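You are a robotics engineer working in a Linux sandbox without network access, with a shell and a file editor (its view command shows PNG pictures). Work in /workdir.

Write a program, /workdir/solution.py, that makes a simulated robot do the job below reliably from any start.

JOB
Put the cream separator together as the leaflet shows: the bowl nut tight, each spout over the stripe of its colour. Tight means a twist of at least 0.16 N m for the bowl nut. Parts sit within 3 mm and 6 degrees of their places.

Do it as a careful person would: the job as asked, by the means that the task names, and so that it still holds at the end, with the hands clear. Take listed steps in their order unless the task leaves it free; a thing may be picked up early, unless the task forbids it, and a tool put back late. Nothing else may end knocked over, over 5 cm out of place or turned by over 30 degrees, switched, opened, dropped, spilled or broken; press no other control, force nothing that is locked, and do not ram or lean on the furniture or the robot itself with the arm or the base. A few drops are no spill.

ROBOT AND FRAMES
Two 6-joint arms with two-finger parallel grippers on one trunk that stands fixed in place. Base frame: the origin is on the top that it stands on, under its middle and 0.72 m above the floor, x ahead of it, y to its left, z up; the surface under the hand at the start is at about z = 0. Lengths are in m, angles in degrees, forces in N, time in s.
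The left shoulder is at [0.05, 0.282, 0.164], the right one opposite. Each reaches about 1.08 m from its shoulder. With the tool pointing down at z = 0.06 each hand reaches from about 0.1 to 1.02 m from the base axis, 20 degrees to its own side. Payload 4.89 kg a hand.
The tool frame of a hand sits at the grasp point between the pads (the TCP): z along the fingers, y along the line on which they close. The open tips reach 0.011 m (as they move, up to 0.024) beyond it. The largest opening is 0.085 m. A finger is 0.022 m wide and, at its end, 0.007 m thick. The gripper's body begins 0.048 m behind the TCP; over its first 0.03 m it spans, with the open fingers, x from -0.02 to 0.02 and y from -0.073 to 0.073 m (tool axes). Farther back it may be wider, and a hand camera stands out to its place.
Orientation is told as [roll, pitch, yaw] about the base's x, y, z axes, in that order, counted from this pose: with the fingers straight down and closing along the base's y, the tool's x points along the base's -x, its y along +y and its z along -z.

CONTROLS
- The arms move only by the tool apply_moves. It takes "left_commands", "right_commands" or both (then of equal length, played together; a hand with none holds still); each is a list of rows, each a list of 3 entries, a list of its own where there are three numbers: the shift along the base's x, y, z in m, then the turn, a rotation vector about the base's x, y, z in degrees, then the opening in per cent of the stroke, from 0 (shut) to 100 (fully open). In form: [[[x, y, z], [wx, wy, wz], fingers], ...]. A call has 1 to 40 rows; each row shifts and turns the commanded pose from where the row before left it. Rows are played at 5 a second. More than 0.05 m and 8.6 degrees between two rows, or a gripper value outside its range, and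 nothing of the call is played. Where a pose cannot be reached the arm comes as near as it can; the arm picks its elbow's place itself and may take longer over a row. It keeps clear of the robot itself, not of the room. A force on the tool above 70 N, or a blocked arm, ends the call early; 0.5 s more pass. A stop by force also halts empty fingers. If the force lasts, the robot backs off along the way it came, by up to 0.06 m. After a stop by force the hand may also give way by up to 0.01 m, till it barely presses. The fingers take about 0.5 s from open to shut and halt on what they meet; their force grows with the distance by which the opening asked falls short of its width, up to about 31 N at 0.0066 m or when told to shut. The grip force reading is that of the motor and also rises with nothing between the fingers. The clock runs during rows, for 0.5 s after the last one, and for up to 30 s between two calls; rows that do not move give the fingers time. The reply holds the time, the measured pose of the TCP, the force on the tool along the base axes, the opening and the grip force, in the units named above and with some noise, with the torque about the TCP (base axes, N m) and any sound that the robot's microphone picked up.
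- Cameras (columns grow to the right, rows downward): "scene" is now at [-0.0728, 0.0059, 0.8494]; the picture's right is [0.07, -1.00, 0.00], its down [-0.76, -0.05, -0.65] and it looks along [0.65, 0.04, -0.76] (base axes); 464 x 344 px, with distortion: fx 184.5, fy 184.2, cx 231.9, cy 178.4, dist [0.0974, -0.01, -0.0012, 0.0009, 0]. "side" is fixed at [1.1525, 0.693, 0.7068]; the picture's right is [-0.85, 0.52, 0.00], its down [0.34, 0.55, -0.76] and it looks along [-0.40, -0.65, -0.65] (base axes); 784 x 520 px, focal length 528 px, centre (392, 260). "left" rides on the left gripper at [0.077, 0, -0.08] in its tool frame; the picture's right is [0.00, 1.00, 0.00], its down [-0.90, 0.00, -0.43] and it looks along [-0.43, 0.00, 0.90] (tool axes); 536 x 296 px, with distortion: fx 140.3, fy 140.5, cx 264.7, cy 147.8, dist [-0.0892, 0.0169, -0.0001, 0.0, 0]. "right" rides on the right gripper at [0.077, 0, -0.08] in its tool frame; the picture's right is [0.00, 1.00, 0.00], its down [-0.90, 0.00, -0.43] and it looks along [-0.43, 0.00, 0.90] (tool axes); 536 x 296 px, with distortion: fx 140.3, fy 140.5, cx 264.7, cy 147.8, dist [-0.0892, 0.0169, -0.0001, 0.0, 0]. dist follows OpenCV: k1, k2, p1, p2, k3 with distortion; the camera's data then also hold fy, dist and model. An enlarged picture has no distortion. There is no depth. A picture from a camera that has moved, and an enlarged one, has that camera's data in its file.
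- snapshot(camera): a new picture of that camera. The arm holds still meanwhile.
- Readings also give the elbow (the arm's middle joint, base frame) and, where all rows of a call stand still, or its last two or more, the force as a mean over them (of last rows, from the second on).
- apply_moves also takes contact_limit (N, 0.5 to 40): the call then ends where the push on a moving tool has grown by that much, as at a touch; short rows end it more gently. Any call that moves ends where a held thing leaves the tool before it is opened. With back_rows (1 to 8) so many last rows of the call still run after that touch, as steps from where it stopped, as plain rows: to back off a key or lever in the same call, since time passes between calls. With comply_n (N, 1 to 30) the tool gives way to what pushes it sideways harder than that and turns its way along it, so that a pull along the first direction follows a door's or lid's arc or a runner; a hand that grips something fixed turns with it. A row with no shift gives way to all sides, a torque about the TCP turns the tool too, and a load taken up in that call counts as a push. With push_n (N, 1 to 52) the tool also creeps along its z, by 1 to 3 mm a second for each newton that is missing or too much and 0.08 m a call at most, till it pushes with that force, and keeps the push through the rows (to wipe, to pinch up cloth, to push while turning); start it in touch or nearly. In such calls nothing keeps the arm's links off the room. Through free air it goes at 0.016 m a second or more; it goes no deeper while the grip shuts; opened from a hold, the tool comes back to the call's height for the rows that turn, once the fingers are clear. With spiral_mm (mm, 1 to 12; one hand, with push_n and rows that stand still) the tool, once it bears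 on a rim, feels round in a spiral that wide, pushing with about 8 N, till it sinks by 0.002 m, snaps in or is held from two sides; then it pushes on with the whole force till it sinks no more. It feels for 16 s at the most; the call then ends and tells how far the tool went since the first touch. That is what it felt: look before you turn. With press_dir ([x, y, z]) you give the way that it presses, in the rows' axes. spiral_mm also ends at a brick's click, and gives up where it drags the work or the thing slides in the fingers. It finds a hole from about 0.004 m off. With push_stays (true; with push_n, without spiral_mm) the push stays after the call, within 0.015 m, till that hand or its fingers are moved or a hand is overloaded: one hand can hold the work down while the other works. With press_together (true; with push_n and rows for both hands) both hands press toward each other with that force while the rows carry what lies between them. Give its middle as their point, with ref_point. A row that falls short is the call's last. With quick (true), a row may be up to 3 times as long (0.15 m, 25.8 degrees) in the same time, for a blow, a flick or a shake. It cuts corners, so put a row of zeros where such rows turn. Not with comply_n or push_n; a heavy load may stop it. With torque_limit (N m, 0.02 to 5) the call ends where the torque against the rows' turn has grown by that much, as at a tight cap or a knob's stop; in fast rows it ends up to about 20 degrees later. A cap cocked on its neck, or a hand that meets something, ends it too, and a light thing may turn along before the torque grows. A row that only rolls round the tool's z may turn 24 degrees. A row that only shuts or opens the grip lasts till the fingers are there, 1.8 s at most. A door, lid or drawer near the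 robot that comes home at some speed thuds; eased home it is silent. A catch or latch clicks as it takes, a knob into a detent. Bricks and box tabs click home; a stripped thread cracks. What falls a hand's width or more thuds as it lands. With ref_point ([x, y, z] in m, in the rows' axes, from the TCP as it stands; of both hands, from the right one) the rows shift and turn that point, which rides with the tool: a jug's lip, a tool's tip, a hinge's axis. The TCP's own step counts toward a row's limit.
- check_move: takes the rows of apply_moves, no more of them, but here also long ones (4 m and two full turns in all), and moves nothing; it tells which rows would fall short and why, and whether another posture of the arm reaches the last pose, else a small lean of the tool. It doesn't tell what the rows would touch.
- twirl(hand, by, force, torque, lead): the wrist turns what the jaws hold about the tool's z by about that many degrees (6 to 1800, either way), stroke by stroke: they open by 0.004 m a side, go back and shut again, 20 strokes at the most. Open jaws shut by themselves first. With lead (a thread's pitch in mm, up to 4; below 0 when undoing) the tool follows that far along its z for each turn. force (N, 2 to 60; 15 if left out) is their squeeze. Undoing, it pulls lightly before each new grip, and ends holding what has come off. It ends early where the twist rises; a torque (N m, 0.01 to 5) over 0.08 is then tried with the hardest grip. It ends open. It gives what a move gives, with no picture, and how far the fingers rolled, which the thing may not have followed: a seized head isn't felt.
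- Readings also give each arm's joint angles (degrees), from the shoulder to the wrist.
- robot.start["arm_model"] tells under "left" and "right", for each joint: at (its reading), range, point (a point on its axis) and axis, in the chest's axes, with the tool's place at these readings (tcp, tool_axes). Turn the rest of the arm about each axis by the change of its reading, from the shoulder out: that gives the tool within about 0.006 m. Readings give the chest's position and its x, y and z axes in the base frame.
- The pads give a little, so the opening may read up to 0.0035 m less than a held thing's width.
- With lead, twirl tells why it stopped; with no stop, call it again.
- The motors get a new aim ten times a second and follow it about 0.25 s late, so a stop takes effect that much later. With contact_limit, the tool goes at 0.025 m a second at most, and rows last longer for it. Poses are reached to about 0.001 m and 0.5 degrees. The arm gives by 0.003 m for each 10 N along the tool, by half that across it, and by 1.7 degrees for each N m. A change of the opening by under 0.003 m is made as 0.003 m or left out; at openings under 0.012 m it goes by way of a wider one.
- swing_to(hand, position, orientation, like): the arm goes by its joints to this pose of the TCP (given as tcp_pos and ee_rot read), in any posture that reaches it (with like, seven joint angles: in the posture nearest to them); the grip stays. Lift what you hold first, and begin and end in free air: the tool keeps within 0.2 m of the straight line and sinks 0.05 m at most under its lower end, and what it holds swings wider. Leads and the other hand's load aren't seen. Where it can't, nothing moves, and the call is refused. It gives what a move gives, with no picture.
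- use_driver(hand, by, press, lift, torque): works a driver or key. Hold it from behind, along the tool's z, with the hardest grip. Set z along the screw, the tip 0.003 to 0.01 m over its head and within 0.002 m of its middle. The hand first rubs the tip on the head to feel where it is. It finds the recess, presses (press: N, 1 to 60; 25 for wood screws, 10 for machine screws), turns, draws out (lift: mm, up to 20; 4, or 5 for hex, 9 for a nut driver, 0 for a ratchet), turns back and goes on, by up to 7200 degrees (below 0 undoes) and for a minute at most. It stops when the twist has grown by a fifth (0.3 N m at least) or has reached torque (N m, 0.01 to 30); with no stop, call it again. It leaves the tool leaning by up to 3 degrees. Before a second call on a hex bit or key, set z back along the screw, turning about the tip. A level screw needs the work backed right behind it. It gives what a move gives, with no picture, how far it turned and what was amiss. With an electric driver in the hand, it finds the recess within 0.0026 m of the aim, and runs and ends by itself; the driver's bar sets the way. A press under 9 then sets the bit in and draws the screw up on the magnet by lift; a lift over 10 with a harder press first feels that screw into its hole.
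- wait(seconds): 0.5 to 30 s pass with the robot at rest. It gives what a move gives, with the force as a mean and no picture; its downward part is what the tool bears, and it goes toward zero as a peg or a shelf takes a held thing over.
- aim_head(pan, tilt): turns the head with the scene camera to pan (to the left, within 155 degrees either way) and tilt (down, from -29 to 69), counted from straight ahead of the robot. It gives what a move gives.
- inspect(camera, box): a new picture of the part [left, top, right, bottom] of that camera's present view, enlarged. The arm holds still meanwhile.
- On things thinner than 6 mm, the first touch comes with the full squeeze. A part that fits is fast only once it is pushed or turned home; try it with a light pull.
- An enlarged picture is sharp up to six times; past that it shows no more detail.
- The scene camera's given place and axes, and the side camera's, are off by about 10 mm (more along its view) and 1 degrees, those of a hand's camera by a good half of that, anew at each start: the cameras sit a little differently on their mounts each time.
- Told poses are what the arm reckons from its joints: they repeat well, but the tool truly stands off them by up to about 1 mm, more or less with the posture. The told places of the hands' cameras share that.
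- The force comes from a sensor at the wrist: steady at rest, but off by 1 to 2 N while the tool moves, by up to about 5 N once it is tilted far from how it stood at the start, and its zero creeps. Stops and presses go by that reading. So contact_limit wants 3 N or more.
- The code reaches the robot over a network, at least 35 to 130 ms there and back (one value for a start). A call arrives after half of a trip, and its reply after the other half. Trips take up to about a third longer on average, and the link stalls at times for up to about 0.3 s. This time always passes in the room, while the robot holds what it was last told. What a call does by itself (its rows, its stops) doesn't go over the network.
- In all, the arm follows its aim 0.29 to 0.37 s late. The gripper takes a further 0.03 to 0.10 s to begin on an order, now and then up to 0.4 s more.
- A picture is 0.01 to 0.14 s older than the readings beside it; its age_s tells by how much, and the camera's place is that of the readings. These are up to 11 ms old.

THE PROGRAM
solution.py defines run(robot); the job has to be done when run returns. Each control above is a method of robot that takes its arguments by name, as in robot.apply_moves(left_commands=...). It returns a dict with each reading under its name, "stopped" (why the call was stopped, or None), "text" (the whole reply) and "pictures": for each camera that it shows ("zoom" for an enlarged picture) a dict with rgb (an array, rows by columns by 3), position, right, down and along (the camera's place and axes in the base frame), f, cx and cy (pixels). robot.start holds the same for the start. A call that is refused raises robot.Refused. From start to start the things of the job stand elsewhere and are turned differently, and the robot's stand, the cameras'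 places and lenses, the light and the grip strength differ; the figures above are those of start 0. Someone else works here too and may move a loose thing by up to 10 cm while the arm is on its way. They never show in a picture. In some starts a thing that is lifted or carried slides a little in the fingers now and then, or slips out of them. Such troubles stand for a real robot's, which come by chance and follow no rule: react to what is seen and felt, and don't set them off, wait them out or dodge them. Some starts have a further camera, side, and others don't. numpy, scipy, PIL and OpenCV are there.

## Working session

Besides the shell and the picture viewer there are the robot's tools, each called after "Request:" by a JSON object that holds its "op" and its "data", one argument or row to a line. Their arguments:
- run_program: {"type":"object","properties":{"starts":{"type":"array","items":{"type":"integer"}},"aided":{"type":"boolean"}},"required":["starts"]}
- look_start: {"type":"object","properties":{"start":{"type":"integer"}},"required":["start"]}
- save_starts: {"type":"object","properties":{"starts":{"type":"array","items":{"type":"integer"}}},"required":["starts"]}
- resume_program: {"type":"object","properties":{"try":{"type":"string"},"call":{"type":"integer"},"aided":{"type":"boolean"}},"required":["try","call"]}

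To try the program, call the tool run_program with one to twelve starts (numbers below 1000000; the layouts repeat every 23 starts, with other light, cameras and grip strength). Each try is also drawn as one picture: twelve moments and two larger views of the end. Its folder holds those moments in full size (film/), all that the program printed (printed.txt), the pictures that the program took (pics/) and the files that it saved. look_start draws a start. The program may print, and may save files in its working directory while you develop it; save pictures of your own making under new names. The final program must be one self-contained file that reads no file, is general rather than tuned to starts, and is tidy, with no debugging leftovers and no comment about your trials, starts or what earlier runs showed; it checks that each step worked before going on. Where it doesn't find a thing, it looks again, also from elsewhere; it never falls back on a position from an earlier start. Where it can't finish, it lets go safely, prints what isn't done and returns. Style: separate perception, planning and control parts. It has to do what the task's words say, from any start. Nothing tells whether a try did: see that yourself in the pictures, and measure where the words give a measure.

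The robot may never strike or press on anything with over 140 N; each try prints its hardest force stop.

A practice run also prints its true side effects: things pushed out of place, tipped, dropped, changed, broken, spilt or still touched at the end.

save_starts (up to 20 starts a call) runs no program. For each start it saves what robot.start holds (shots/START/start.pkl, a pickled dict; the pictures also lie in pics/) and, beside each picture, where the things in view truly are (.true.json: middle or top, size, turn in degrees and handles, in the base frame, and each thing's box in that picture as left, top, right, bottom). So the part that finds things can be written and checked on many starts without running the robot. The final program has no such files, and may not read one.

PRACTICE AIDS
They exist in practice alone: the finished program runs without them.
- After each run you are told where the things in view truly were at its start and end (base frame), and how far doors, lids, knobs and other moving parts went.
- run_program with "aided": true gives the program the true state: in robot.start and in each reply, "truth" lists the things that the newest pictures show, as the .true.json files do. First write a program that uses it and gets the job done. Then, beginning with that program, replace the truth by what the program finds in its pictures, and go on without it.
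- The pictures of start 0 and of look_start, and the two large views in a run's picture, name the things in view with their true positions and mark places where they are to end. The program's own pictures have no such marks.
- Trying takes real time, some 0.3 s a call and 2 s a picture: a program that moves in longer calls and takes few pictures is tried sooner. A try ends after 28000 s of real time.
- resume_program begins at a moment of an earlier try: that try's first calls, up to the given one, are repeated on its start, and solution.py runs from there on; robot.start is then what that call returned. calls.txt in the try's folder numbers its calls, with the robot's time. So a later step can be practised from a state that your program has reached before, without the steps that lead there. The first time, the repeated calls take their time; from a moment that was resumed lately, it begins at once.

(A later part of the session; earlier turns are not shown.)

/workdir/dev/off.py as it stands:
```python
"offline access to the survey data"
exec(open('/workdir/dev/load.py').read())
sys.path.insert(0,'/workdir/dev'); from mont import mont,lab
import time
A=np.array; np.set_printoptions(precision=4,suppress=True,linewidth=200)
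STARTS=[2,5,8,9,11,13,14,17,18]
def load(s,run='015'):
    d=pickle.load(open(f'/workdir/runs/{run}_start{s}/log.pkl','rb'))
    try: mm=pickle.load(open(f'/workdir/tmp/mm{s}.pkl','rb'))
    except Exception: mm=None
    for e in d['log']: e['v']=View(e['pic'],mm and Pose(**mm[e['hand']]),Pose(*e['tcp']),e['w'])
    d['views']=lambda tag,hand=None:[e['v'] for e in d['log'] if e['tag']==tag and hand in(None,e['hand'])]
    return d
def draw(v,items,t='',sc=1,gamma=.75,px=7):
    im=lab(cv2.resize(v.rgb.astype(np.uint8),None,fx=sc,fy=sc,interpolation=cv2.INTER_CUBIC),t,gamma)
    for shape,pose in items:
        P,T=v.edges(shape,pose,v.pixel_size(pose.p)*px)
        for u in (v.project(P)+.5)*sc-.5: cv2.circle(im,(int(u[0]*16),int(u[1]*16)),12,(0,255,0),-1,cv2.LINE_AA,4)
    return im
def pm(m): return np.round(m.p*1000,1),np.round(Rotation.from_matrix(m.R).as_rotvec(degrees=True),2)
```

```bash
cd /workdir; cat src/40_scene.py
```

```text
# --------------------------------------------------------------------------- perception: the scene

SEEN = 0.24
ENOUGH_EDGE = 25
UPRIGHT, OVERTURNED = 4, 50
STRIPE_WIDTH = 32
STRIPE_RINGS = ((0.0595, 0.063, 2), (0.058, 0.066, 1.5), (0.053, 0.0702, 0), (0.0505, 0.0702, 0))


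@dataclass(eq=False)
class Thing:
    """A thing where it was last seen. It is lost once a picture shows that it is no longer there.
    Its misses are the grips that failed: the points where the fingers shut, with the tool's axes."""
    kind: Kind
    pose: Pose
    lost: bool = False
    misses: list = field(default_factory=list)

    @property
    def solid(self):
        return self.kind.shape, self.pose

    @property
    def middle(self):
        return self.pose.out(self.kind.body.middle)

    @property
    def points(self):
        return self.pose.out(self.kind.shape.skin)

    def shares_place(self, other):
        """Whether the two stand round one axis, though neither belongs in the other."""
        return gap(self.middle, other.middle) < 0.012 and not (self.kind is stopper and other.kind is holder and self.pose.tilt < 10)

    def overlaps(self, other):
        points = other.pose.into(self.pose.out(self.kind.body.skin))
        return 0.012 < gap(self.middle, other.middle) < 0.25 and other.kind.shape.distance(points).min() < -0.0015

    @property
    def misses_here(self):
        return [miss for miss in self.misses if gap(miss.p, self.middle) < 0.04]


def hues(colours):
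    logs = np.log(colours + 8)
    return logs[..., [0, 2]] - logs[..., [1]]


def framing(views, point):
    return [view for view in views if view.frames(point, -15)] or views


def squared(kind, pose):
    """The same pose, with a turn about the part's own axis that does not depend on how it was found."""
    if kind.has_tube:
        return pose
    if pose.tilt < OVERTURNED:
        return Pose(pose.p, between(UP, pose.axis))
    return Pose(pose.p, turn("z", heading(pose.axis)) @ turn("y", pose.tilt))


def rest_leeway(kind, pose):
    if pose.tilt < UPRIGHT:
        return spread((4, 4, 1.2 * (kind is not dasher)), 0, 4 * kind.has_tube)
    return spread((4, 4, 0.5), 0.5, 6) if kind is stopper else spread((4, 4, 1.2), 2, 2)


def hue_match(views, kind, pose, others):
    """How well the pictures show the colour of a kind of thing at a pose, from 0 to 1. Colours fade in a glare."""
    colours = np.vstack([np.zeros((0, 3)), *(view.colours(kind.shape, pose, others) for view in views)])
    if not len(colours):
        return 0.0
    glare = colours.max(1)
    dull = glare <= max(150, np.percentile(glare, 20))
    fade = np.clip((250 - np.median(glare[dull])) / 100, 0.3, 1)
    off = np.linalg.norm(np.median(hues(colours[dull]), axis=0) - fade * np.array(kind.hue))
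    return np.exp(-0.5 * (max(0.0, off - 0.12) / 0.14) ** 2)


def piece_fit(views, shape, piece, pose, others):
    """How well the pictures show one piece of a shape."""
    return fit(views, piece, pose, spread(0.2), [(shape, pose), *others], reach=0.0005)


def rated(views, kind, found, others=()):
    """A fit whose support also counts how well the colour matches, and that each piece is there."""
    support, pose = found.support, found.pose
    for part in kind.shape.parts if len(kind.shape.pieces) > 1 else ():
        piece = piece_fit(views, kind.shape, part, pose, others)
        if piece.count > found.count / 5:
            support = min(support, np.sqrt(found.support * piece.support))
    return Fit(pose, support * hue_match(views, kind, pose, others), found.count)


def turned_to_tube(views, kind, pose, turns, step, others=()):
    """A spout's pose, turned about its axis to where the pictures show its tube; unturned if they don't."""
    poses = [pose * Pose(R=turn("z", degrees)) for degrees in turns]
    scores = [scan(views, kind.shape.parts[1], at, np.zeros((1, 3)), step, [(kind.shape, at), *others])[0] for at in poses]
    return poses[np.argmax(scores)] if max(scores) > 0.08 else pose


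def locate_part(views, kind, poses, spans, leeway, others, frame=None):
    """Locates a kind of thing as any shape, but minds that a spout's tube may be turned further off."""
    found = locate(views, kind.shape, poses, spans, leeway, others, frame)
    if not kind.has_tube or not views:
        return found
    pose = turned_to_tube(views, kind, found.pose, np.arange(-15, 15.1, 0.5), 0.001, others)
    return max(found, fit(views, kind.shape, pose, leeway, others, frame), key=lambda one: one.support)


def fit_rough(views, kind, rough, leeway, others=()):
    """The fit of a kind of thing near a rough pose; a spout's tube may point anywhere."""
    found = fit(views, kind.body, rough, leeway, others, reach=0.004)
    if not kind.has_tube or found.support < 0.8 * SEEN:
        return found
    turned = turned_to_tube(views, kind, found.pose, range(0, 360, 2), 0.003, others)
    return fit(views, kind.shape, turned, leeway, others, reach=0.004)


def rest_groups(kind):
    """Groups of like poses in which a kind of thing may have come to lie: upright, leaning on something or overturned."""
    yield [Pose(), Pose(UP * (kind.height - BOARD))][:1 + bool(kind.perch)]
    for tilt in (16, 32) * (kind is not stopper) + kind.falls:
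        step = 30 if tilt < OVERTURNED else 15 if tilt < 180 else 360
        yield [kind.body.lying(np.zeros(3), direction, tilt) for direction in range(0, 360, step)]


def find_leaflet(views):
    """The fit of the leaflet on its easel."""
    poses = [Pose((0.55, -0.35, -0.001), turn("z", yaw) @ turn("y", -29.3)) for yaw in range(-12, 13, 4)]
    shifts = lattice((0.12, 0.25, 0), 0.005)
    scores = np.array([scan(views, LEAFLET, pose, shifts, 0.005) for pose in poses])
    k, j = np.unravel_index(scores.argmax(), scores.shape)
    poses = [Pose(poses[k].p + shifts[j], turn("z", yaw) @ poses[k].R) for yaw in range(-5, 6)]
    return locate(views, LEAFLET, poses, (0.02, 0.02, 0), spread((10, 10, 0), 0, 3))


def find_stripes(views, stand, solids):
    """The headings of the blue and the yellow stripe on the stand's red shoulder, or None."""
    outward = np.array([level(degrees) for degrees in range(360)])
    fading, blueness = np.zeros((2, 360)), np.zeros((2, 360))
    for view, (radius, height, slope) in product(views, STRIPE_RINGS):
        points, normals = stand.p + outward * radius + UP * height, unit(outward * slope + UP)
        shown = view.visible(points + normals * 0.001, normals, solids)
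        shown &= (unit(view.camera.p - points) * normals).sum(1) > 0.2
        red, blue = hues(sample(view.rgb, view.project(points))).T
        blueness += [blue * shown, shown]
        for k in (1, 2, 3):
            both = np.roll(shown, k) & np.roll(shown, -k)
            fading += [(np.roll(red, k) - np.roll(red, -k)) * both, both]
    fading, blueness = (total / np.maximum(count, 1) for total, count in (fading, blueness))
    sides = np.maximum([np.roll(fading, STRIPE_WIDTH // 2), -np.roll(fading, -STRIPE_WIDTH // 2)], 0)
    scores = np.sqrt(sides.prod(0))
    first = scores.argmax()
    second = (scores * (np.abs(wrap(np.arange(360) - first)) > STRIPE_WIDTH)).argmax()
    (less, yellow), (more, blue) = sorted((np.roll(blueness, 12 - k)[:25].mean(), k) for k in (first, second))
    return {milk_spout: blue, cream_spout: yellow} if scores[second] > 0.07 and more - less > 0.08 else None


def find_held(views, thing, tool, width, held_point, others):
    """The fit of a thing in the fingers, which may have slid there or turned about the held point.
    It has no support unless it lies against both pads."""
    frame, fits = Pose(tool.out(held_point), tool.R), []
    for span, swings in ((0.005, (-4, 0, 4)), (0.016, range(-30, 31, 6))):
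        poses = [frame * Pose(R=turn("y", swing)) * frame.inverse() * thing.pose for swing in swings]
        found = locate_part(views, thing.kind, poses, (span,) * 3, spread((3, 1.5, 3), (2.5, 5), 3), others, frame)
        skin = tool.into(found.pose.out(thing.kind.body.skin))
        found.support *= all(abs(pad.distance(skin).min()) < 0.003 for pad in finger_blocks(width)[:2])
        fits.append(found)
        if found.support > 2 * SEEN:
            break
    return fits[-1] if fits[-1].support > fits[0].support + 0.1 else fits[0]


class Scene:
    """What is known of the table: the loose things, the stack from the stand up, and what never moves."""

    def __init__(self):
        self.loose, self.stack, self.perches, self.furniture = [], [], [], {}
        self.board, self.spots, self.stripes = None, [], None

    def solids(self, *without):
        return self.perches + [thing.solid for thing in self.stack + self.loose if thing not in without]

    def without(self, thing):
        rest = copy(self)
        rest.loose = [other for other in self.loose if other is not thing]
        return rest

    def others(self, but):
        return [thing for thing in self.stack + self.loose if thing is not but and not thing.lost]

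    def neighbours(self, thing, reach):
        return [other for other in self.others(thing) if other in self.loose and gap(other.middle, thing.middle) < reach]

    def is_open(self, thing, but=None):
        """Whether a thing's place is not that of another one, and not under the furniture."""
        return not any(thing.shares_place(other) for other in self.others(but)) and not any(
            shape.pieces[0][0].hides(pose.into([thing.middle]), pose.into(thing.middle + UP))[0] for shape, pose in self.furniture.items())

    def is_free(self, thing, but=None):
        """Whether a thing can be at its place with all the others where they were last seen."""
        return self.is_open(thing, but) and not any(thing.overlaps(other) for other in self.others(but))

    def ground(self, points):
        """The height of the board or of the table under some points."""
        return BOARD * (PLANK.distance(self.board.into(points) * [1, 1, 0] - UP * 0.001) < 0)

    def settled(self, middle, direction):
        """The pose in which the stopper comes to lie with its middle over a point."""
        poses = [STOPPER.lying(middle, direction, tilt) for tilt in range(70, 104)]
        poses = [pose.raised((self.ground(points) - points[:, 2]).max()) for pose in poses for points in [pose.out(STOPPER.skin)]]
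        return min(poses, key=lambda pose: pose.out(UP * STOPPER_BALANCE)[2])

    def fit_lying_stopper(self, views, rough, span, turns, others=()):
        """The fit of the stopper near a rough pose: on the board, on the table or across the board's edge."""
        for span, turns in ((span, turns), (0.003, (-3, 0, 3))):
            poses = [self.settled(rough.out(STOPPER.middle) + [ahead * span, 0, 0], heading(rough.axis) + turned)
                     for ahead in (-0.6, 0, 0.6) for turned in turns]
            found = locate(views, STOPPER, poses, (span, span, 0), rest_leeway(stopper, rough), others, step=span / 8)
            rough = found.pose
        return found

    def lacks(self, kind):
        return sum(thing.kind is kind for thing in self.loose + self.stack) < kind.count

    def add(self, thing):
        self.loose.append(thing)
        if thing.kind.perch and abs(thing.pose.p[2] - thing.kind.height) < 0.005:
            self.perches.append((thing.kind.perch, Pose((*thing.pose.p[:2], BOARD))))

    def candidates(self, views, kind, region):
        """The likeliest free places in a region at which a kind of thing stands waiting, the best first."""
        waiting, fits = Pose(UP * kind.height), []
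        for rough in sweep(views, kind.body, [waiting], region, kind.count + 5, lambda pose: self.is_free(Thing(kind, pose))):
            near = framing(views, rough.out(kind.body.middle))
            fits.append(rated(near, kind, fit_rough(near, kind, rough, rest_leeway(kind, rough))))
        return sorted(fits, key=lambda found: -found.support)

    def add_waiting(self, views, kinds, region):
        """Adds the things of some kinds that the pictures show standing in a region."""
        offers = [(found, kind) for kind in kinds for found in self.candidates(views, kind, region)]
        for found, kind in sorted(offers, key=lambda offer: -offer[0].support):
            thing = Thing(kind, found.pose)
            if found.support > SEEN and self.lacks(kind) and self.is_free(thing):
                self.add(thing)

    def fit_stray(self, views, thing, rough):
        """The fit near a rough pose of a thing that may lie anyhow."""
        kind, others = thing.kind, self.solids(thing)
        views = framing(views, rough.out(kind.body.middle))
        if kind is stopper and rough.tilt > OVERTURNED:
            found = self.fit_lying_stopper(views, rough, 0.016, (-6, 0, 6, 174, 180, 186), others)
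        else:
            found = fit_rough(views, kind, rough, spread(4, 10, 10), others)
        if found.pose.tilt < UPRIGHT:
            upright = Pose(found.pose.p, turn("z", found.pose.yaw))
            found = fit(views, kind.shape, upright, rest_leeway(kind, upright), others)
            sunk = self.ground(found.pose.p[None])[0] - found.pose.p[2]
            found.pose = found.pose.raised(sunk * (abs(sunk) < 0.003))
        return rated(views, kind, replace(found, pose=squared(kind, found.pose)), others)

    def strays(self, views, thing, region):
        """The likeliest places in a region of a thing that may lie anyhow, the best first. It may have pushed others aside."""
        def is_open(pose):
            return self.is_open(Thing(thing.kind, pose), thing)

        def merit(found):
            there = replace(thing, pose=found.pose)
            return found.support * found.count ** 0.5 * 0.7 ** (len(there.misses_here) + (not self.is_free(there, thing)))

        fits = [self.fit_stray(views, thing, rough) for group in rest_groups(thing.kind)
                for rough in sweep(views, thing.kind.body, group, region, 5 + len(group) // 3, is_open, self.ground)]
        best, middle = [], thing.kind.body.middle
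        for found in sorted((found for found in fits if found.support > SEEN / 2), key=merit, reverse=True):
            if is_open(found.pose) and all(gap(found.pose.out(middle), other.pose.out(middle)) > 0.02 for other in best):
                best.append(found)
        return best

    def mark_stand(self, views, region):
        """Whether one of the pictures, which need not agree closely, shows the stand; it then begins the stack."""
        fits = [found for view in views for found in self.candidates([view], base, region)[:1] if found.count > 6 * ENOUGH_EDGE]
        best = max(fits, key=lambda found: found.support, default=None)
        if best and best.support > 1.3 * SEEN:
            self.stack = [Thing(base, Pose((*best.pose.p[:2], BOARD)))]
        return bool(self.stack)

    def mark_dasher(self, views, region):
        """Whether the pictures show the dasher in a region."""
        found = [found for found in self.candidates(views, dasher, region)[:1] if found.support > SEEN]
        if found:
            self.furniture[DASHER_BLADES] = found[0].pose
        return bool(found)

    def mark_leaflet(self, views):
        """Whether the pictures show the leaflet standing."""
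        found = views and find_leaflet(views)
        if found and found.support > SEEN:
            self.furniture[LEAFLET_ROOM] = found.pose
        return LEAFLET_ROOM in self.furniture

    def mark_board(self, views):
        """Finds the board round the stand, and keeps the arms off the clutter beside it and by the trunk."""
        self.board = locate(views, DRYING_BOARD, [self.stack[0].pose], (0.01, 0.01, 0), spread((2, 2, 0), 0, 0.2), self.solids()).pose
        self.furniture[DRYING_BOARD] = self.board.raised(TIP_FLOOR)
        self.spots = [spot for spot in self.board.p + lattice((0.5, 0.8, 0), 0.03) if self.ground(drum(spot, 0.05, 0)).all()]
        left = self.board.out(PLANK.high)[1] + 0.05
        for low, high in (((0.135, -0.19, 0), (0.33, 0.3, 0.125)), ((0.3, left, 0), (1.1, 1.2, 0.16))):
            self.furniture[Shape(Block(low, high), spacing=0.1)] = Pose()

    def confirm(self, views, thing, span=0.008):
        """Whether the pictures show a thing near its place, which is then set right; None if they can't tell."""
        kind, others = thing.kind, self.solids(thing)
        if kind is stopper and thing.pose.tilt > OVERTURNED:
            found = self.fit_lying_stopper(views, thing.pose, span, (-8, -4, 0, 4, 8), others)
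        else:
            found = locate_part(views, kind, [thing.pose], (span, span, 0), rest_leeway(kind, thing.pose), others)
        if found.count < ENOUGH_EDGE:
            return None
        found = rated(views, kind, found, others)
        if found.support > SEEN:
            thing.pose = found.pose
        return bool(found.support > SEEN)

    def sight_stack(self, views, mouth, others):
        """Whether the pictures show the stack round a point near its place, which is then set right.
        The discs are left out of that: their rims lie too close together to be told apart."""
        origin = self.stack[0].pose
        shape = Shape(*((solid, origin.inverse() * thing.pose * place) for thing in self.stack if thing.kind is not disc
                        for solid, place in thing.kind.shape.pieces), spacing=0.02)
        others = others + [thing.solid for thing in self.stack if thing.kind is disc]
        found = locate(views, shape, [origin], (0.004, 0.004, 0), spread((1.5, 1.5, 0.7)), others, Pose(mouth))
        if found.count < ENOUGH_EDGE or found.support < SEEN:
            return False
        for thing in self.stack:
            thing.pose = thing.pose.shifted((found.pose.p - origin.p) * [1, 1, 0])
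        return True

    def take_seat(self, views, thing, step):
        """Whether the pictures show a thing on its seat; it then joins the stack. Else it is taken to be
        where they show it, or lost."""
        kind, seat, others = thing.kind, self.seat(step), self.solids(thing)
        for span in (0.002, 0.007):
            found = locate_part(views, kind, [seat.raised(0.007)], (span, span, 0.009), spread((1.2, 1.2, 4), 4, 4 * kind.has_tube), others)
            if found.support > 1.5 * SEEN:
                break
        pose, height = squared(kind, found.pose), found.pose.p[2] - seat.p[2]
        support = found.support * hue_match(views, kind, pose, others) ** 0.5
        if kind.has_tube:
            support = min(support, piece_fit(views, kind.shape, kind.shape.parts[1], pose, others).support)
        thing.lost = support < SEEN or height < (-0.0018 if self.stack[-1].kind is kind else -0.005)
        thing.pose = seat if thing.lost else pose
        askew = pose.tilt > 3.5 or kind.has_tube and abs(wrap(pose.yaw - seat.yaw)) > 2.8
        if thing.lost or height > step.doubt or gap(pose.p, seat.p) > min(step.doubt, 0.003) or askew:
            return False
        thing.pose = Pose(seat.p, turn("z", pose.yaw))
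        self.loose.remove(thing)
        self.stack.append(thing)
        return True

    def seat(self, step):
        """The pose that a step's part is to end in."""
        onto = next(thing for thing in self.stack if thing.kind is step.onto)
        yaw = self.stripes[step.kind] if step.kind.has_tube else 0
        return Pose((*onto.pose.p[:2], self.stack[0].pose.p[2] + step.seat), turn("z", yaw))

    def parts(self, step):
        """The loose things that a step can be done with: those that lean first, overturned and lost ones last."""
        things = [thing for thing in self.loose if thing.kind is step.kind]
        return sorted(things, key=lambda thing: (thing.lost, thing.pose.tilt > OVERTURNED, len(thing.misses_here),
                                                 thing.pose.tilt < UPRIGHT, gap(thing.pose.p, self.stack[0].pose.p)))

    def ahead(self, step):
        """The scene as it will be when a step's turn has come."""
        later = copy(self)
        later.stack = list(self.stack)
        for earlier in STEPS[len(self.stack) - 1:STEPS.index(step)]:
            later = later.without(next(iter(later.parts(earlier)), None))
            later.stack.append(Thing(earlier.kind, later.seat(earlier)))
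        return later
```

```bash
cd /workdir; cat tmp/t22.py tmp/t23.py tmp/x_slip.py build.py dev/tail.py; cat tmp/sub.py
```

```text
exec(open('/workdir/tmp/u1.py').read())
def case(run,n):
    _,views,sc,th,reg=L(run,n); _,pl,_=CK(run,0); pl.scene=sc
    f=sc.strays(views,th,reg)[0]; th.pose=f.pose; th.lost=False; th.misses=[]
    for t in sc.loose: t.lost=False
    return sc,pl,th,STEPS[len(sc.stack)-1]
def tm(f,*a):
    t=time.process_time(); r=f(*a); return r,round(time.process_time()-t,1)
if sys.argv[0].endswith('t22.py'):
  for run,n in [('027_start69',59),('027_start77',50),('027_start74',130),('027_start48',150),('027_start76',130)][int(sys.argv[1])::2]:
    sc,pl,th,st=case(run,n); w,t=tm(pl.advancing,th,st); print(run,th.pose.p,round(th.pose.tilt),desc(w),w and (w.goal.p,round(w.goal.tilt),w.place.drop),t,flush=True)
    if not w:
        for rest in pl.free_rests(th):
            there=DISC.lying(rest.p,180,180)
            print('  ',rest.p,pl.risk_from(th,st,rest),desc(pl.resting(th,there,rest)),desc(pl.transfer(th,th.pose,[there])),flush=True)
exec(open('/workdir/tmp/t22.py').read())
def mutual(a,wa,b,wb):
    sh=Shape(*finger_blocks(wb),*HOUSING,spacing=.03); P=gripper_points(round(wa/MM))[0]; return round(sh.distance(b.into(a.out(P))).min()*1000,1)
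for run,n in [('027_start48',150),('027_start76',130),('027_start74',59)]:
    sc,pl,th,st=case(run,n); w,t=tm(pl.advancing,th,st); print(run,th.pose.p,round(th.pose.tilt),desc(w),t,flush=True)
for run in ('027_start48','027_start78','027_start69'):
  sc,pl,_=CK(run,4); th=sc.parts(STEPS[4])[0]
  for side in OTHER:
    B=OTHER[side]; c=pl.cradle(B); arm=pl.arms[B]; rolled=Pose(c.p,spin(c.axis*np.pi)@c.R)
    print(run,side,'roll',round(arm.posture(c)[1]),round(arm.posture(rolled)[1]),'spare',round(arm.posture(c)[2],3))
    for g,p,up in ((RIM_GRIPS[2],180,0),(RIM_GRIPS[2],150,0),(RIM_GRIPS[2],-150,0),(RIM_GRIPS[0],0,1)):
        held=g.tool(0,p).inverse(); a=pl.offering(side,held,up); load=load_points(DISC,held); cc=rolled if up else c
        r1=pl.room(side,th).route(Pose((.75,-.1,.2),DOWN),a,.058,load)
        rb=pl.beside(side,a).room(B); pre=c.shifted(-c.axis*.12); r2=rb.route(PARKS[B],pre,.072)
        print('  ',p,np.round(tool_angles(a.R)),round(pl.arms[side].strain(a),2),'routes',r1 and len(r1),r2 and len(r2),'roomy',rb.roomy(pre,.072),'arm',rb.arm_room(cc,.05).round(3),'mutual',mutual(a,.07,cc,.058),mutual(a,.058,cc,.072),mutual(a,.058,cc,.085),
              'rolling',min(mutual(a.shifted(-a.axis*.09),.07,Pose(c.p,spin(c.axis*x)@c.R),.058) for x in np.linspace(0,np.pi,9)))
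    w2=replace(w,side=side,grip=RIM_GRIPS[0],hold=RIM_GRIPS[0].tool(0,0)); x,t=tm(pl.placing,th,w2,a,[sc.seat(STEPS[4])]); print('   placing',desc(x),t)
def experiment(job):
    import os
    seed = int(os.getcwd().split('start')[-1]); rng = np.random.default_rng(seed)
    pool = [distributor, top_cone, nut, foot, stopper, hood, ring, tin_float, cream_spout, distributor, top_cone, chamber]
    todo = {('disc', int(rng.integers(8))), (pool[seed % 12].name, 0)}
    count = {}; state = dict(arm=None)
    pick0 = Fitter.pick; send0 = Hand.send
    def pick(s, thing, way):
        name = 'disc' if thing.kind is disc else thing.kind.name
        k = count.get(name, 0); count[name] = k + 1
        state['arm'] = None
        if (name, k) in todo: state['arm'] = 'lift' if rng.random() < .5 else 'carry'; state['n'] = 0
        return pick0(s, thing, way)
    def send(h, poses, **lim):
        if not (h.thing and state['arm']) or lim: return send0(h, poses, **lim)
        lateral = gap(poses[0].p, poses[-1].p) > .03
        if state['arm'] == 'carry' and not lateral: return send0(h, poses, **lim)
        mode, state['arm'] = state['arm'], None
        k = max(1, int(len(poses) * (rng.uniform(.2, .65) if lateral else rng.uniform(.4, .95))))
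        send0(h, poses[:k + 1]); at = h.pose; tilt = 0
        if h.thing.kind in (distributor, top_cone, nut, foot, disc) and rng.random() < (.35 if h.thing.kind is disc else .8):
            room = job.crew.planner.room(h.side, h.thing)
            for sgn in rng.permutation([-1, 1]):
                to = Pose(at.p + UP * .02, at.R @ turn('y', sgn * rng.uniform(35, 55)))
                if all(room.clearance(p, h.width, h.load) > .004 for p in h.arm.glide(at, to)):
                    send0(h, [at, *h.arm.glide(at, to)]); tilt = 1; break
        thing, sq = h.thing, h.opening; h.thing = None
        h.opening = h.width + .012; send0(h, [h.pose] * 4); h.opening = sq
        r = send0(h, [h.pose, *h.arm.glide(h.pose, at.raised(.02 * tilt)), at.raised(.02 * tilt)]); h.thing = thing
        print('INJECT', thing.kind.name, mode, 'tilted' * tilt, f'h{thing.pose.p[2]:.2f} call {_D.calls}'); _log('!!!! INJECT', mode, tilt)
        return r
    Fitter.pick = pick; Hand.send = send
    try: job.assemble()
    except Trouble as trouble: print(f"Giving up: {trouble}")
    except Exception: traceback.print_exc(file=sys.stdout)
    job.withdraw(); job.report(); print(f'dev: {_D.calls} calls, {_D.t:.0f} s, cpu {time.process_time():.0f}')
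"usage: build.py [final] [resume=runs/NNN_startS:TAG] [stop=N] [exp=file]"
import glob,sys,re
opt=dict(a.split('=') if '=' in a else (a,1) for a in sys.argv[1:])
txt='\n\n'.join(open(f).read().strip('\n')+'\n' for f in sorted(glob.glob('/workdir/src/*.py')))
if 'final' not in opt:
    res=None
    if 'resume' in opt:
        d,tag=opt['resume'].split(':'); res=f'/workdir/{d}/c/{tag}.pkl'
        print([l for l in open(f'/workdir/{d}/dev.txt') if f'==== {tag} ' in l])
    txt+=f"\nRESUME={res!r}; STOP_AT={opt.get('stop')}; EXPERIMENT={('/workdir/'+opt['exp']) if 'exp' in opt else None!r}\n"+open('/workdir/dev/tail.py').read()
compile(txt,'solution.py','exec'); open('/workdir/solution.py','w').write(txt); print(len(txt.split('\n')),'lines')


# ======== DEV TAIL (not part of the final program)
import sys, types, pickle, time, io, traceback
_mod = types.ModuleType('sol'); sys.modules['sol'] = _mod
for _k, _v in list(globals().items()):
    if isinstance(_v, type) and _v.__module__ == __name__: _v.__module__ = 'sol'; setattr(_mod, _k, _v)
_G = globals()
_NAMED = {id(v): k for k, v in _G.items() if isinstance(v, (Kind, Shape))}
_NAMED.update({id(s): ('step', i) for i, s in enumerate(STEPS)})
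class _P(pickle.Pickler):
    def persistent_id(s, o):
        if isinstance(o, View): return ('view', o.n, o.told.inverse() * o.camera)
        return _NAMED.get(id(o))
class _U(pickle.Unpickler):
    views = {}
    def persistent_load(s, k):
        if isinstance(k, str): return _G[k]
        if k[0] == 'step': return STEPS[k[1]]
        pic, tool, w = pickle.load(open(f'{s.dir}/v/{k[1]}.pkl', 'rb')); v = View(pic, k[2], tool, w); v.n = k[1]; return v
def _dump(o, path): _P(open(path, 'wb')).dump(o)
def _load(path):
    u = _U(open(path, 'rb')); u.dir = path.rsplit('/', 2)[0]; return u.load()
class _D: calls = 0; t = 0.0; truth = {}; nv = 0; nl = 0; log = None; job = None
def _log(*a):
    if _D.log: print(f'{_D.calls:4d} {_D.t:6.1f}', *a, file=_D.log, flush=True)
def _mm(v): return '(' + ','.join(f'{x * 1000:.1f}' for x in v) + ')'
def _name(shape): return _NAMED.get(id(shape), 'STACK')
_TRUE = dict(FOOT='bowl foot', RING='rubber ring', DISTRIBUTOR='brass distributor', DISC='cone disc', TOP_CONE='green top cone', HOOD='bowl hood', NUT='bowl nut',
             CHAMBER='float chamber', FLOAT='tin float', TANK='milk tank', STOPPER='tap stopper', MILK_SPOUT='blue milk spout', CREAM_SPOUT='yellow cream spout')
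def _vs_truth(shape, pose):
    mid = pose.out(shape.middle); ts = [t for t in _D.truth if t['name'] == _TRUE.get(_name(shape))]
    if not ts: return ''
    t = min(ts, key=lambda t: np.linalg.norm(mid - t['centre']))
    return f" | true{_mm(np.array(t['centre']) - mid)} tilt {t['tilt']}" + (f" yaw {t['yaw']}" if 'SPOUT' in _name(shape) else '')
class _Robot:
    def __init__(s, robot, start): s.r = robot; s.start = start; s.Refused = robot.Refused
    def __getattr__(s, name):
        def f(**k):
            r = getattr(s.r, name)(**k); _D.calls += 1; _D.t = r.get('time', _D.t)
            if r.get('truth') and name == 'inspect': _D.truth = r['truth']
            odd = [l[:160] for l in r['text'].split('\n') if not l.startswith(('left_', 'right_', 'time', 'chest', 'head', 'left joints', 'right joints', 'stops so', 'hardest'))]
            if name == 'apply_moves':
                side = [x for x in k if x.endswith('commands')][0].split('_')[0]; rows = k[side + '_commands']
                R = Rotation.from_euler('xyz', r[side + '_ee_rot'], degrees=True).as_matrix() @ DOWN
                _log(f"    {side[0]} {len(rows)}{'c' * ('contact_limit' in k)}{'t' * ('torque_limit' in k)} {_mm(r[side + '_tcp_pos'])} {np.round(tool_angles(R), 1)} w{r[side + '_gripper_width'] * 1000:.1f} F{r[side + '_contact_force']} Mz{r[side + '_moment'][2]}",
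                     'STOP' if r['stopped'] else '', *[l for l in odd if 'asked' not in l])
                if 'leant' in r['text']: print('LEANT', _D.calls, [l for l in odd if 'leant' in l])
            return r
        return f
def _patch():
    import os
    os.makedirs('v', exist_ok=True); os.makedirs('l', exist_ok=True); os.makedirs('c', exist_ok=True); _D.log = open('dev.txt', 'w')
    init = View.__init__
    def vinit(s, picture, mount=None, tool=None, width=0.085):
        init(s, picture, mount, tool, width); _D.nv += 1; s.n = _D.nv
        if tool is not None: pickle.dump((dict(picture), tool, width), open(f'v/{s.n}.pkl', 'wb'))
    View.__init__ = vinit
    def note(who, views, shape, poses, a, k, f):
            _D.nl += 1; _dump((who, views, shape, poses, a, k, f), f'l/{_D.nl}.pkl'); ref = poses[len(poses) // 2]
            if who == 'take_seat': ref = ref.raised(-.007)
            _log(f"  L{_D.nl} {who} {_name(shape)} s{f.support:.2f} n{f.count} d{_mm(f.pose.p - ref.p)} a{angle(f.pose.axis, ref.axis):.1f} tilt{f.pose.tilt:.1f}"
                 + (f' yaw{f.pose.yaw:.1f}' if 'SPOUT' in _name(shape) else '') + _vs_truth(shape, f.pose))
    loc = _G['locate']
    def locate(views, shape, poses, *a, **k):
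        f = loc(views, shape, poses, *a, **k); who = sys._getframe(1).f_code.co_name
        if who == 'locate_part': return f
        if who == 'fit_lying_stopper': who = 'confirm' if sys._getframe(2).f_code.co_name == 'confirm' and a[0][0] == .003 else 'calibrate'
        if who != 'calibrate':
            note(who, views, shape, poses, a, k, f)
        return f
    _G['locate'] = locate
    lp = _G['locate_part']
    def locate_part(views, kind, poses, *a):
        f = lp(views, kind, poses, *a); note(sys._getframe(1).f_code.co_name, views, kind.shape, poses, a, {}, f); return f
    _G['locate_part'] = locate_part
    def wrap_(cls, name, show):
        old = getattr(cls, name)
        def new(s, *a, **k):
            t = time.process_time(); r = old(s, *a, **k); txt = show(s, r, *a)
            if txt: _log(name, txt, f'[{time.process_time() - t:.1f}s]')
            return r
        setattr(cls, name, new)
    def way(s, w, thing, *a):
        return f"{thing.kind.name} " + (f"{w.side} {np.round(tool_angles(w.pick.tool.R))}>{np.round(tool_angles(w.place.tool.R))} from {_mm(w.start.p)} t{w.start.tilt:.0f}>{w.goal.tilt:.0f} drop {w.place.drop:.3f} c{w.pick.cost:.1f},{w.place.cost:.1f}" if w else 'NONE')
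    for n in ('fitting', 'relay', 'refuge'): wrap_(Planner, n, way)
    wrap_(Planner, 'clearing', lambda s, r, *a: way(s, r[1], r[0]) if r else 'NONE')
    _dt = Fitter.draw_tight; Fitter.draw_tight = staticmethod(lambda h, rest: (lambda r: (_log('twist', f'{r:.3f}'), r)[1])(_dt(h, rest)))
    wrap_(Scout, 'calibrate', lambda s, r, h: f"{h.side} {len(r)} views {_mm(h.mount.p)} base {_mm(s.scene.stack[0].pose.p)}")
    wrap_(Scene, 'confirm', lambda s, r, v, th, *a: r is not True and f'{th.kind.name} {r}')
    def strays(s, r, v, th, region):
        _D.nl += 1; _dump(('search', v, s, th, region), f'l/{_D.nl}.pkl')
        return f'L{_D.nl} {th.kind.name} {len(v)}v ' + ' ; '.join(f's{f.support:.2f} n{f.count} {_mm(f.pose.p)} tilt {f.pose.tilt:.0f}' + (_vs_truth(th.kind.shape, f.pose) if k == 0 else '') for k, f in enumerate(r[:3]))
    wrap_(Scene, 'strays', strays)
    wrap_(Scout, 'take_stock', lambda s, r: f"stripes {list(s.scene.stripes.values())} missing {[k.name for k in (*ON_BOARD, stopper) if s.scene.lacks(k)]} furniture "
          + ' '.join(_mm(p.p - s.scene.stack[0].pose.p) for p in list(s.scene.furniture.values())[:2]) + ' stopper ' + ' '.join(_mm(t.middle) + f'{t.pose.tilt:.0f}' for t in s.scene.loose if t.kind is stopper))
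    ins = Job.insist
    def insist(s, task, action):
        n = len(s.scene.stack) - 1; tag = f"{n}{'t' if task.startswith('tight') else ''}"
        _dump(dict(scene=vars(s.scene), tight=s.tight, calls=_D.calls, hands={k: (h.mount, h.opening, h.lens, h.told_camera) for k, h in s.crew.hands.items()}), f'c/{tag}.pkl')
        _log(f'==== {tag} {task}')
        if STOP_AT is not None and n >= STOP_AT: raise Trouble('dev stop')
        return ins(s, task, action)
    Job.insist = insist
    tinit = Trouble.__init__
    def trouble(s, text): tinit(s, text); _log('!!!!', text)
    Trouble.__init__ = trouble
def run(robot):
    _patch(); start = robot.start
    if RESUME:
        ck = _load(RESUME); start = {**pickle.load(open(RESUME.rsplit('/', 2)[0] + '/c/start.pkl', 'rb')), **{k: v for k, v in robot.start.items() if k != 'pictures'}}; _D.calls = ck['calls']
    pickle.dump(dict(start), open('c/start.pkl', 'wb'))
    job = _D.job = Job(_Robot(robot, start))
    if RESUME:
        vars(job.scene).update(ck['scene']); job.tight = ck['tight']
        for k, h in job.crew.hands.items(): h.mount, h.opening, h.lens, h.told_camera = ck['hands'][k]
    try:
        if EXPERIMENT: exec(open(EXPERIMENT).read(), _G); experiment(job); return
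        job.assemble()
    except Trouble as trouble: print(f"Giving up: {trouble}")
    except Exception: traceback.print_exc(file=sys.stdout)
    job.withdraw(); job.report(); print(f'dev: {_D.calls} calls, {_D.t:.0f} s, cpu {time.process_time():.0f}')
def sub(f,a,b,n=1):
    p=f'/workdir/src/{f}'; s=open(p).read(); assert s.count(a)>=1,(f,a); open(p,'w').write(s.replace(a,b) if n==0 else s.replace(a,b,n))
def cut(f,a,b,new):
    p=f'/workdir/src/{f}'; s=open(p).read(); i=s.index(a); j=s.index(b,i) if b else len(s); open(p,'w').write(s[:i]+new+s[j:])
```

```bash
cd /workdir; python3 dev/stat.py 'runs/02[0347]*' 2>&1 | tail -60; cat dev/rep.py
```

```text
"offline replay helpers: L(run,n) loads a logged locate call; show(run,[n...]) draws them to tmp/a.png"
exec(open('/workdir/dev/off.py').read())
RESUME=STOP_AT=EXPERIMENT=None
exec(open('/workdir/dev/tail.py').read())
def rdir(run): return glob.glob(f'/workdir/runs/{run}')[0]
def L(run,n): return _load(f'{rdir(run)}/l/{n}.pkl')
def CK(run,tag):
    ck=_load(f'{rdir(run)}/c/{tag}.pkl'); sc=Scene(); vars(sc).update(ck['scene']); st=pickle.load(open(f'{rdir(run)}/c/start.pkl','rb'))
    return sc,Planner(sc,{h:Arm(st['arm_model'][h],A(st['chest position'])) for h in OTHER}),ck
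def grid(ims,cols,out='/workdir/tmp/a.png'):
    ims=[cv2.resize(i,ims[0].shape[1::-1]) for i in ims]; ims+=[ims[0]*0]*(-len(ims)%cols)
    cv2.imwrite(out,np.vstack([np.hstack(ims[i:i+cols]) for i in range(0,len(ims),cols)]))
def show(items,cols=3,sc=1,last=False):
    ims=[]
    for run,n in items:
        r=L(run,n)
        if r[0]=='search': ims+=[draw(v,[r[3].solid],f'{n} search',sc) for v in r[1][:3]]; continue
        who,views,shape,poses,a,k,f=r
        for v in (views[-1:] if last else views):
            im=lab(cv2.resize(v.rgb.astype(np.uint8),None,fx=sc,fy=sc,interpolation=cv2.INTER_CUBIC),f'{n} {who} {_name(shape)} {f.support:.2f}',.75)
            P,T=v.edges(shape,f.pose,v.pixel_size(f.pose.p)*9,a[2] if len(a)>2 else ())
            for u in (v.project(P)+.5)*sc-.5: cv2.circle(im,(int(u[0]*16),int(u[1]*16)),12,(0,255,0),-1,cv2.LINE_AA,4)
            ims.append(im)
    grid(ims,cols)
if __name__=='__main__' and sys.argv[0].endswith('rep.py'): show([(sys.argv[1],int(n)) for n in sys.argv[2:]])
def blame(room,tool,near=.03):
    links,roll,spare=room.arm.posture(tool); o=[]
    for k,l in enumerate(links):
        c,r=link_balls([l])
        for sh,p in room.solids:
            d=(sh.distance(p.into(c))-r).min()
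            if d<near: o.append(f'{k}:{_name(sh)}:{d*1000:.0f}')
    e=links[0][1]-links[0][0]
    return f'bearing {room.arm.bearing(tool):.1f} elev {np.degrees(np.arctan2(e[2],e@level(room.arm.bearing(tool)))):.1f} spare {spare:.3f}',o
```

```bash
cd /workdir; for d in runs/0{18,20,23,24,25,27}_*; do grep -H -B2 "slipped out" $d/dev.txt | grep -v "^--" | awk -v d=$d '{print}' | cut -c1-150; done | grep -v INJECT | head -120; cat dev/stat.py
```

```text
runs/018_start0/dev.txt- 119  244.3     r 1 (822.0,-125.4,59.7) [15.   0.1 -0.2] w22.1 F[-0.8, 0.1, 0.4] Mz-0.01 
runs/018_start0/dev.txt- 120  245.8     r 7 (822.1,-125.5,141.8) [15.   0.2 -0.3] w10.4 F[-0.6, -0.1, -0.1] Mz-0.03 STOP stopped in row 5 (right hand)
runs/018_start0/dev.txt: 120  245.8 !!!! it slipped out of the fingers
runs/020_start27/dev.txt- 475  831.0     l 1 (570.6,49.9,39.2) [-35.3  29.3   0.3] w21.8 F[1.0, 1.8, 0.4] Mz-0.12 
runs/020_start27/dev.txt- 476  832.5     l 7 (570.5,50.5,118.0) [-35.3  29.4   0.3] w10.5 F[0.8, 1.2, 0.6] Mz-0.11 STOP stopped in row 5 (left hand): 
runs/020_start27/dev.txt: 476  832.5 !!!! it slipped out of the fingers
runs/023_start39/dev.txt- 412  804.6     l 7 (916.8,126.1,169.2) [-44.   20.1   0.2] w4.9 F[-0.7, -1.0, 1.6] Mz0.0 
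runs/023_start39/dev.txt- 413  807.7     l 14 (726.4,-214.5,278.2) [-74.9  19.9   0.1] w0.0 F[-0.2, -1.3, 2.6] Mz-0.03 STOP stopped in row 11 (left ha
runs/023_start39/dev.txt: 413  807.7 !!!! it slipped out of the fingers
runs/023_start56/dev.txt- 262  490.2     r 7 (832.8,-478.3,141.2) [-59.9  29.8   0.1] w57.9 F[-1.6, -1.0, 0.9] Mz0.08 
runs/023_start56/dev.txt- 263  493.0     r 14 (720.8,-114.5,237.0) [-59.9  30.3   0.3] w45.6 F[-1.3, -1.5, 1.7] Mz0.11 STOP stopped in row 10 (right h
runs/023_start56/dev.txt: 263  493.0 !!!! it slipped out of the fingers
runs/024_start56/dev.txt-  75  158.3     r 1 (647.6,-386.3,87.7) [-0.2  0.4  0.2] w38.7 F[-0.5, 1.1, 0.9] Mz0.02 
runs/024_start56/dev.txt-  76  159.8     r 7 (647.5,-386.2,175.1) [-0.2  0.5  0.2] w26.7 F[-0.6, 0.8, -0.3] Mz-0.01 STOP stopped in row 5 (right hand)
runs/024_start56/dev.txt:  76  159.8 !!!! it slipped out of the fingers
runs/024_start56/dev.txt- 444  787.1     l 1 (863.0,223.3,56.5) [ 59.9 -19.8   0.5] w4.8 F[0.2, 0.2, 0.3] Mz-0.01 
runs/024_start56/dev.txt- 445  789.0     l 7 (863.5,223.0,168.5) [ 59.9 -19.7   0.4] w0.0 F[-0.6, 0.8, -0.5] Mz0.03 STOP stopped in row 7 (left hand):
runs/024_start56/dev.txt: 445  789.0 !!!! it slipped out of the fingers
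runs/024_start56/dev.txt- 517  909.3     l 1 (710.1,320.4,47.9) [60.   9.6  0. ] w23.7 F[0.6, -0.2, 1.5] Mz0.01 
runs/024_start56/dev.txt- 518  911.2     l 9 (709.8,320.3,191.7) [60.1  9.6 -0.1] w11.7 F[-0.1, -0.7, -0.5] Mz-0.03 STOP heard: thud stopped in row 8 
runs/024_start56/dev.txt: 518  911.2 !!!! it slipped out of the fingers
runs/024_start59/dev.txt- 269  479.1     r 1 (654.4,-270.3,86.6) [14.8 -0.   0. ] w37.4 F[-0.6, 0.2, 1.0] Mz0.01 
runs/024_start59/dev.txt- 270  480.9     r 7 (654.8,-270.3,187.8) [14.8  0.1 -0. ] w26.3 F[-0.2, 0.2, -0.2] Mz0.01 STOP stopped in row 6 (right hand):
runs/024_start59/dev.txt: 270  480.9 !!!! it slipped out of the fingers
runs/025_start48/dev.txt- 110  234.3     r 1 (904.6,-224.7,59.8) [15.3  9.9 -0.1] w21.2 F[-1.4, 0.8, 1.6] Mz-0.01 
runs/025_start48/dev.txt- 111  236.2     r 7 (904.8,-224.8,164.9) [15.3 10.  -0. ] w9.9 F[-0.2, 0.0, 0.2] Mz-0.02 STOP stopped in row 7 (right hand): 
runs/025_start48/dev.txt: 111  236.2 !!!! it slipped out of the fingers
runs/025_start48/dev.txt- 157  322.6     r 1 (656.3,-370.1,88.0) [ 0.3 -0.   0. ] w38.9 F[-0.8, 0.0, 0.7] Mz0.01 
runs/025_start48/dev.txt- 158  324.8     r 7 (656.1,-370.0,200.2) [ 0.3 -0.   0. ] w26.9 F[-0.4, -0.4, -0.2] Mz-0.02 STOP stopped in row 7 (right hand
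runs/025_start48/dev.txt: 158  324.8 !!!! it slipped out of the fingers
runs/025_start59/dev.txt- 174  350.9     r 1 (654.1,-270.3,87.0) [15. -0.  0.] w37.4 F[-0.8, 0.3, 0.6] Mz0.01 
runs/025_start59/dev.txt- 175  352.7     r 7 (654.2,-269.9,199.3) [15.   0.   0.1] w26.3 F[-0.1, -0.2, -0.7] Mz0.01 STOP stopped in row 7 (right hand)
runs/025_start59/dev.txt: 175  352.7 !!!! it slipped out of the fingers
runs/027_start48/dev.txt-  82  184.3     r 1 (690.7,-483.1,46.0) [ 74.9 -48.3  -0.5] w4.8 F[-0.3, -1.1, 2.1] Mz0.03 
runs/027_start48/dev.txt-  83  186.2     r 6 (690.6,-482.9,139.0) [ 74.9 -48.3  -0.5] w0.0 F[-0.4, -0.8, 1.6] Mz0.03 STOP stopped in row 6 (right hand
runs/027_start48/dev.txt:  83  186.2 !!!! it slipped out of the fingers
runs/027_start48/dev.txt- 136  306.9     r 1 (904.4,-225.6,59.5) [15.3 10.  -0.1] w21.2 F[-1.3, 0.1, 1.5] Mz0.01 
runs/027_start48/dev.txt- 137  308.4     r 7 (904.4,-225.2,146.1) [15.2 10.1 -0.2] w9.9 F[-0.5, -0.2, -0.2] Mz-0.02 STOP stopped in row 6 (right hand)
runs/027_start48/dev.txt: 137  308.4 !!!! it slipped out of the fingers
runs/027_start48/dev.txt- 197  426.7     r 2 (747.7,-137.7,228.4) [-14.8   9.7  -0.2] w46.0 F[-0.4, -0.4, 0.4] Mz0.01 
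runs/027_start48/dev.txt: 197  426.7 !!!! it slipped out of the fingers
runs/027_start69/dev.txt- 106  231.4     r 7 (770.3,-67.4,251.3) [14.7 -0.1  0.1] w9.2 F[0.1, -0.4, 0.6] Mz-0.01 
runs/027_start69/dev.txt: 106  231.4 !!!! it slipped out of the fingers
runs/027_start69/dev.txt- 149  324.7     r 2 (758.0,-75.5,209.9) [14.8 -0.3 -0.2] w45.9 F[-0.1, -0.5, 0.1] Mz-0.02 
runs/027_start69/dev.txt: 149  324.7 !!!! it slipped out of the fingers
runs/027_start73/dev.txt- 245  536.0     r 2 (831.9,-478.6,104.8) [-60.2  30.1   0. ] w45.6 F[-0.1, 0.5, -0.8] Mz-0.02 
runs/027_start73/dev.txt: 245  536.0 !!!! it slipped out of the fingers
runs/027_start74/dev.txt- 141  296.6     r 2 (747.1,-88.4,228.7) [15.1 10.   0. ] w46.0 F[0.3, 0.4, -0.5] Mz0.0 
runs/027_start74/dev.txt: 141  296.6 !!!! it slipped out of the fingers
runs/027_start74/dev.txt- 314  721.8     r 1 (617.9,54.7,32.8) [29.8  0.1 -0.4] w54.1 F[-0.7, 2.2, 8.4] Mz0.04 
runs/027_start74/dev.txt- 315  722.9     r 7 (616.5,53.5,69.7) [29.8  0.2  0.1] w46.3 F[-0.7, 0.1, -0.2] Mz0.01 STOP stopped in row 3 (right hand): th
runs/027_start74/dev.txt: 315  722.9 !!!! it slipped out of the fingers
runs/027_start74/dev.txt- 336  780.5     l 1 (616.5,52.0,31.9) [-30.2  -0.2   0.4] w54.9 F[-2.0, -1.4, 8.4] Mz0.02 
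runs/027_start74/dev.txt- 337  781.7     l 7 (616.0,53.0,81.7) [-30.2  -0.5   0.1] w44.5 F[-0.1, -0.4, -0.7] Mz-0.01 STOP stopped in row 4 (left hand)
runs/027_start74/dev.txt: 337  781.7 !!!! it slipped out of the fingers
runs/027_start76/dev.txt-  84  221.3     r 1 (689.6,-435.3,45.1) [ 74.9 -48.1   0. ] w4.9 F[-0.9, 0.4, -0.1] Mz0.09 
runs/027_start76/dev.txt-  85  223.0     r 6 (689.3,-434.9,141.6) [ 74.9 -48.   -0. ] w0.0 F[-1.8, 0.0, -0.9] Mz0.13 STOP stopped in row 6 (right hand
runs/027_start76/dev.txt:  85  223.0 !!!! it slipped out of the fingers
runs/027_start76/dev.txt- 215  462.8     r 2 (763.1,-124.0,218.3) [ 0.2 10.2 -0.2] w45.8 F[0.1, -0.8, -1.2] Mz0.02 
runs/027_start76/dev.txt: 215  462.8 !!!! it slipped out of the fingers
runs/027_start77/dev.txt- 127  268.9     r 7 (777.7,-157.6,212.9) [15.  -0.1  0.1] w46.0 F[0.4, -0.4, 0.1] Mz0.0 
runs/027_start77/dev.txt: 127  268.9 !!!! it slipped out of the fingers
runs/027_start78/dev.txt-  86  207.7     r 2 (781.8,-346.1,215.3) [-90.  -47.9   0.2] w0.0 F[-1.7, -0.4, 0.9] Mz-0.2 
runs/027_start78/dev.txt:  86  207.7 !!!! it slipped out of the fingers
runs/027_start78/dev.txt- 247  511.9     r 2 (784.5,-377.3,196.4) [-15.   -0.2  -0.1] w45.9 F[-0.2, 0.2, 0.1] Mz-0.02 
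runs/027_start78/dev.txt: 247  511.9 !!!! it slipped out of the fingers
runs/027_start79/dev.txt- 142  327.5     r 6 (836.4,-307.3,160.6) [0.1 0.3 0.1] w45.5 F[0.7, 0.0, 0.8] Mz-0.01 
runs/027_start79/dev.txt: 142  327.5 !!!! it slipped out of the fingers
runs/027_start79/dev.txt- 474  953.0     l 2 (903.8,-48.1,142.5) [-45.   28.4  -0.2] w4.3 F[0.6, 0.8, -0.9] Mz-0.07 
runs/027_start79/dev.txt: 474  953.0 !!!! it slipped out of the fingers
runs/027_start80/dev.txt- 256  492.6     r 2 (917.7,-477.5,87.2) [-60.   29.7  -0.2] w46.0 F[0.7, -0.4, 0.4] Mz-0.06 
runs/027_start80/dev.txt: 256  492.6 !!!! it slipped out of the fingers
runs/027_start80/dev.txt- 502 1003.2     l 2 (782.6,87.7,217.2) [ 59.6 -20.2   0.1] w0.0 F[1.6, -1.4, -1.1] Mz-0.12 
runs/027_start80/dev.txt: 502 1003.2 !!!! it slipped out of the fingers
runs/027_start83/dev.txt- 223  436.7     r 7 (746.9,-477.8,142.3) [-59.9  30.1   0.4] w45.5 F[1.6, -2.3, 1.1] Mz-0.01 
runs/027_start83/dev.txt: 223  436.7 !!!! it slipped out of the fingers
runs/027_start83/dev.txt- 449  865.7     l 2 (863.9,81.8,171.9) [ 74.6 -20.2  -0.2] w0.0 F[0.1, 0.5, -0.7] Mz-0.01 
runs/027_start83/dev.txt: 449  865.7 !!!! it slipped out of the fingers
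runs/027_start87/dev.txt-  67  175.3     r 7 (719.4,-323.7,217.8) [-0.1 -0.3  0. ] w0.0 F[0.3, 0.4, -0.3] Mz-0.01 
runs/027_start87/dev.txt:  67  175.3 !!!! it slipped out of the fingers
runs/027_start87/dev.txt- 261  592.0     r 2 (966.6,-496.5,123.8) [ 0.  20.2  0.1] w45.6 F[0.6, -0.4, 0.0] Mz-0.01 
runs/027_start87/dev.txt: 261  592.0 !!!! it slipped out of the fingers
"statistics per kind over runs: stat.py GLOB"
import sys,re,glob,collections,numpy as np
S=collections.defaultdict(lambda:collections.defaultdict(list))
for d in sorted(glob.glob(f'/workdir/runs/{sys.argv[1]}')):
    L=open(d+'/dev.txt').read().split('\n'); idx=[i for i,l in enumerate(L) if '====' in l]+[len(L)]
    for a,b in zip(idx,idx[1:]):
        name=L[a].split('====')[1].replace('fitting the ','').strip().split(' ',1)[1]; st=0; s=S[name]
        for l in L[a:b]:
            m=re.search(r'L(\d+) (find_held|take_seat|sight_stack|confirm) \S+ s(\S+) n(\d+) d\((\S+)\) a(\S+) tilt(\S+)( yaw\S+)?( \| true\((\S+)\) tilt (\S+))?',l)
            if m and float(m[3])>.4:
                s[m[2]].append([float(x) for x in m[5].split(',')]+[float(m[3])])
                if m[9]: s[m[2]+'T'].append([float(x) for x in m[10].split(',')]+[0])
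            st+=bool(re.search(r'\dc .*STOP',l))
        s['stops'].append(st)
for n,s in S.items():
    print(f'{n[:13]:13s} stops',dict(sorted(collections.Counter(s['stops']).items())),end=' ')
    for k in ('sight_stack','take_seat','find_heldT','take_seatT'):
        if s[k]: v=np.array(s[k]); print(f'{k[-5:]} z{np.median(v[:,2]):.1f} r{np.median(np.hypot(v[:,0],v[:,1])):.1f}/{np.hypot(v[:,0],v[:,1]).max():.1f}',end=' ')
    print()
```

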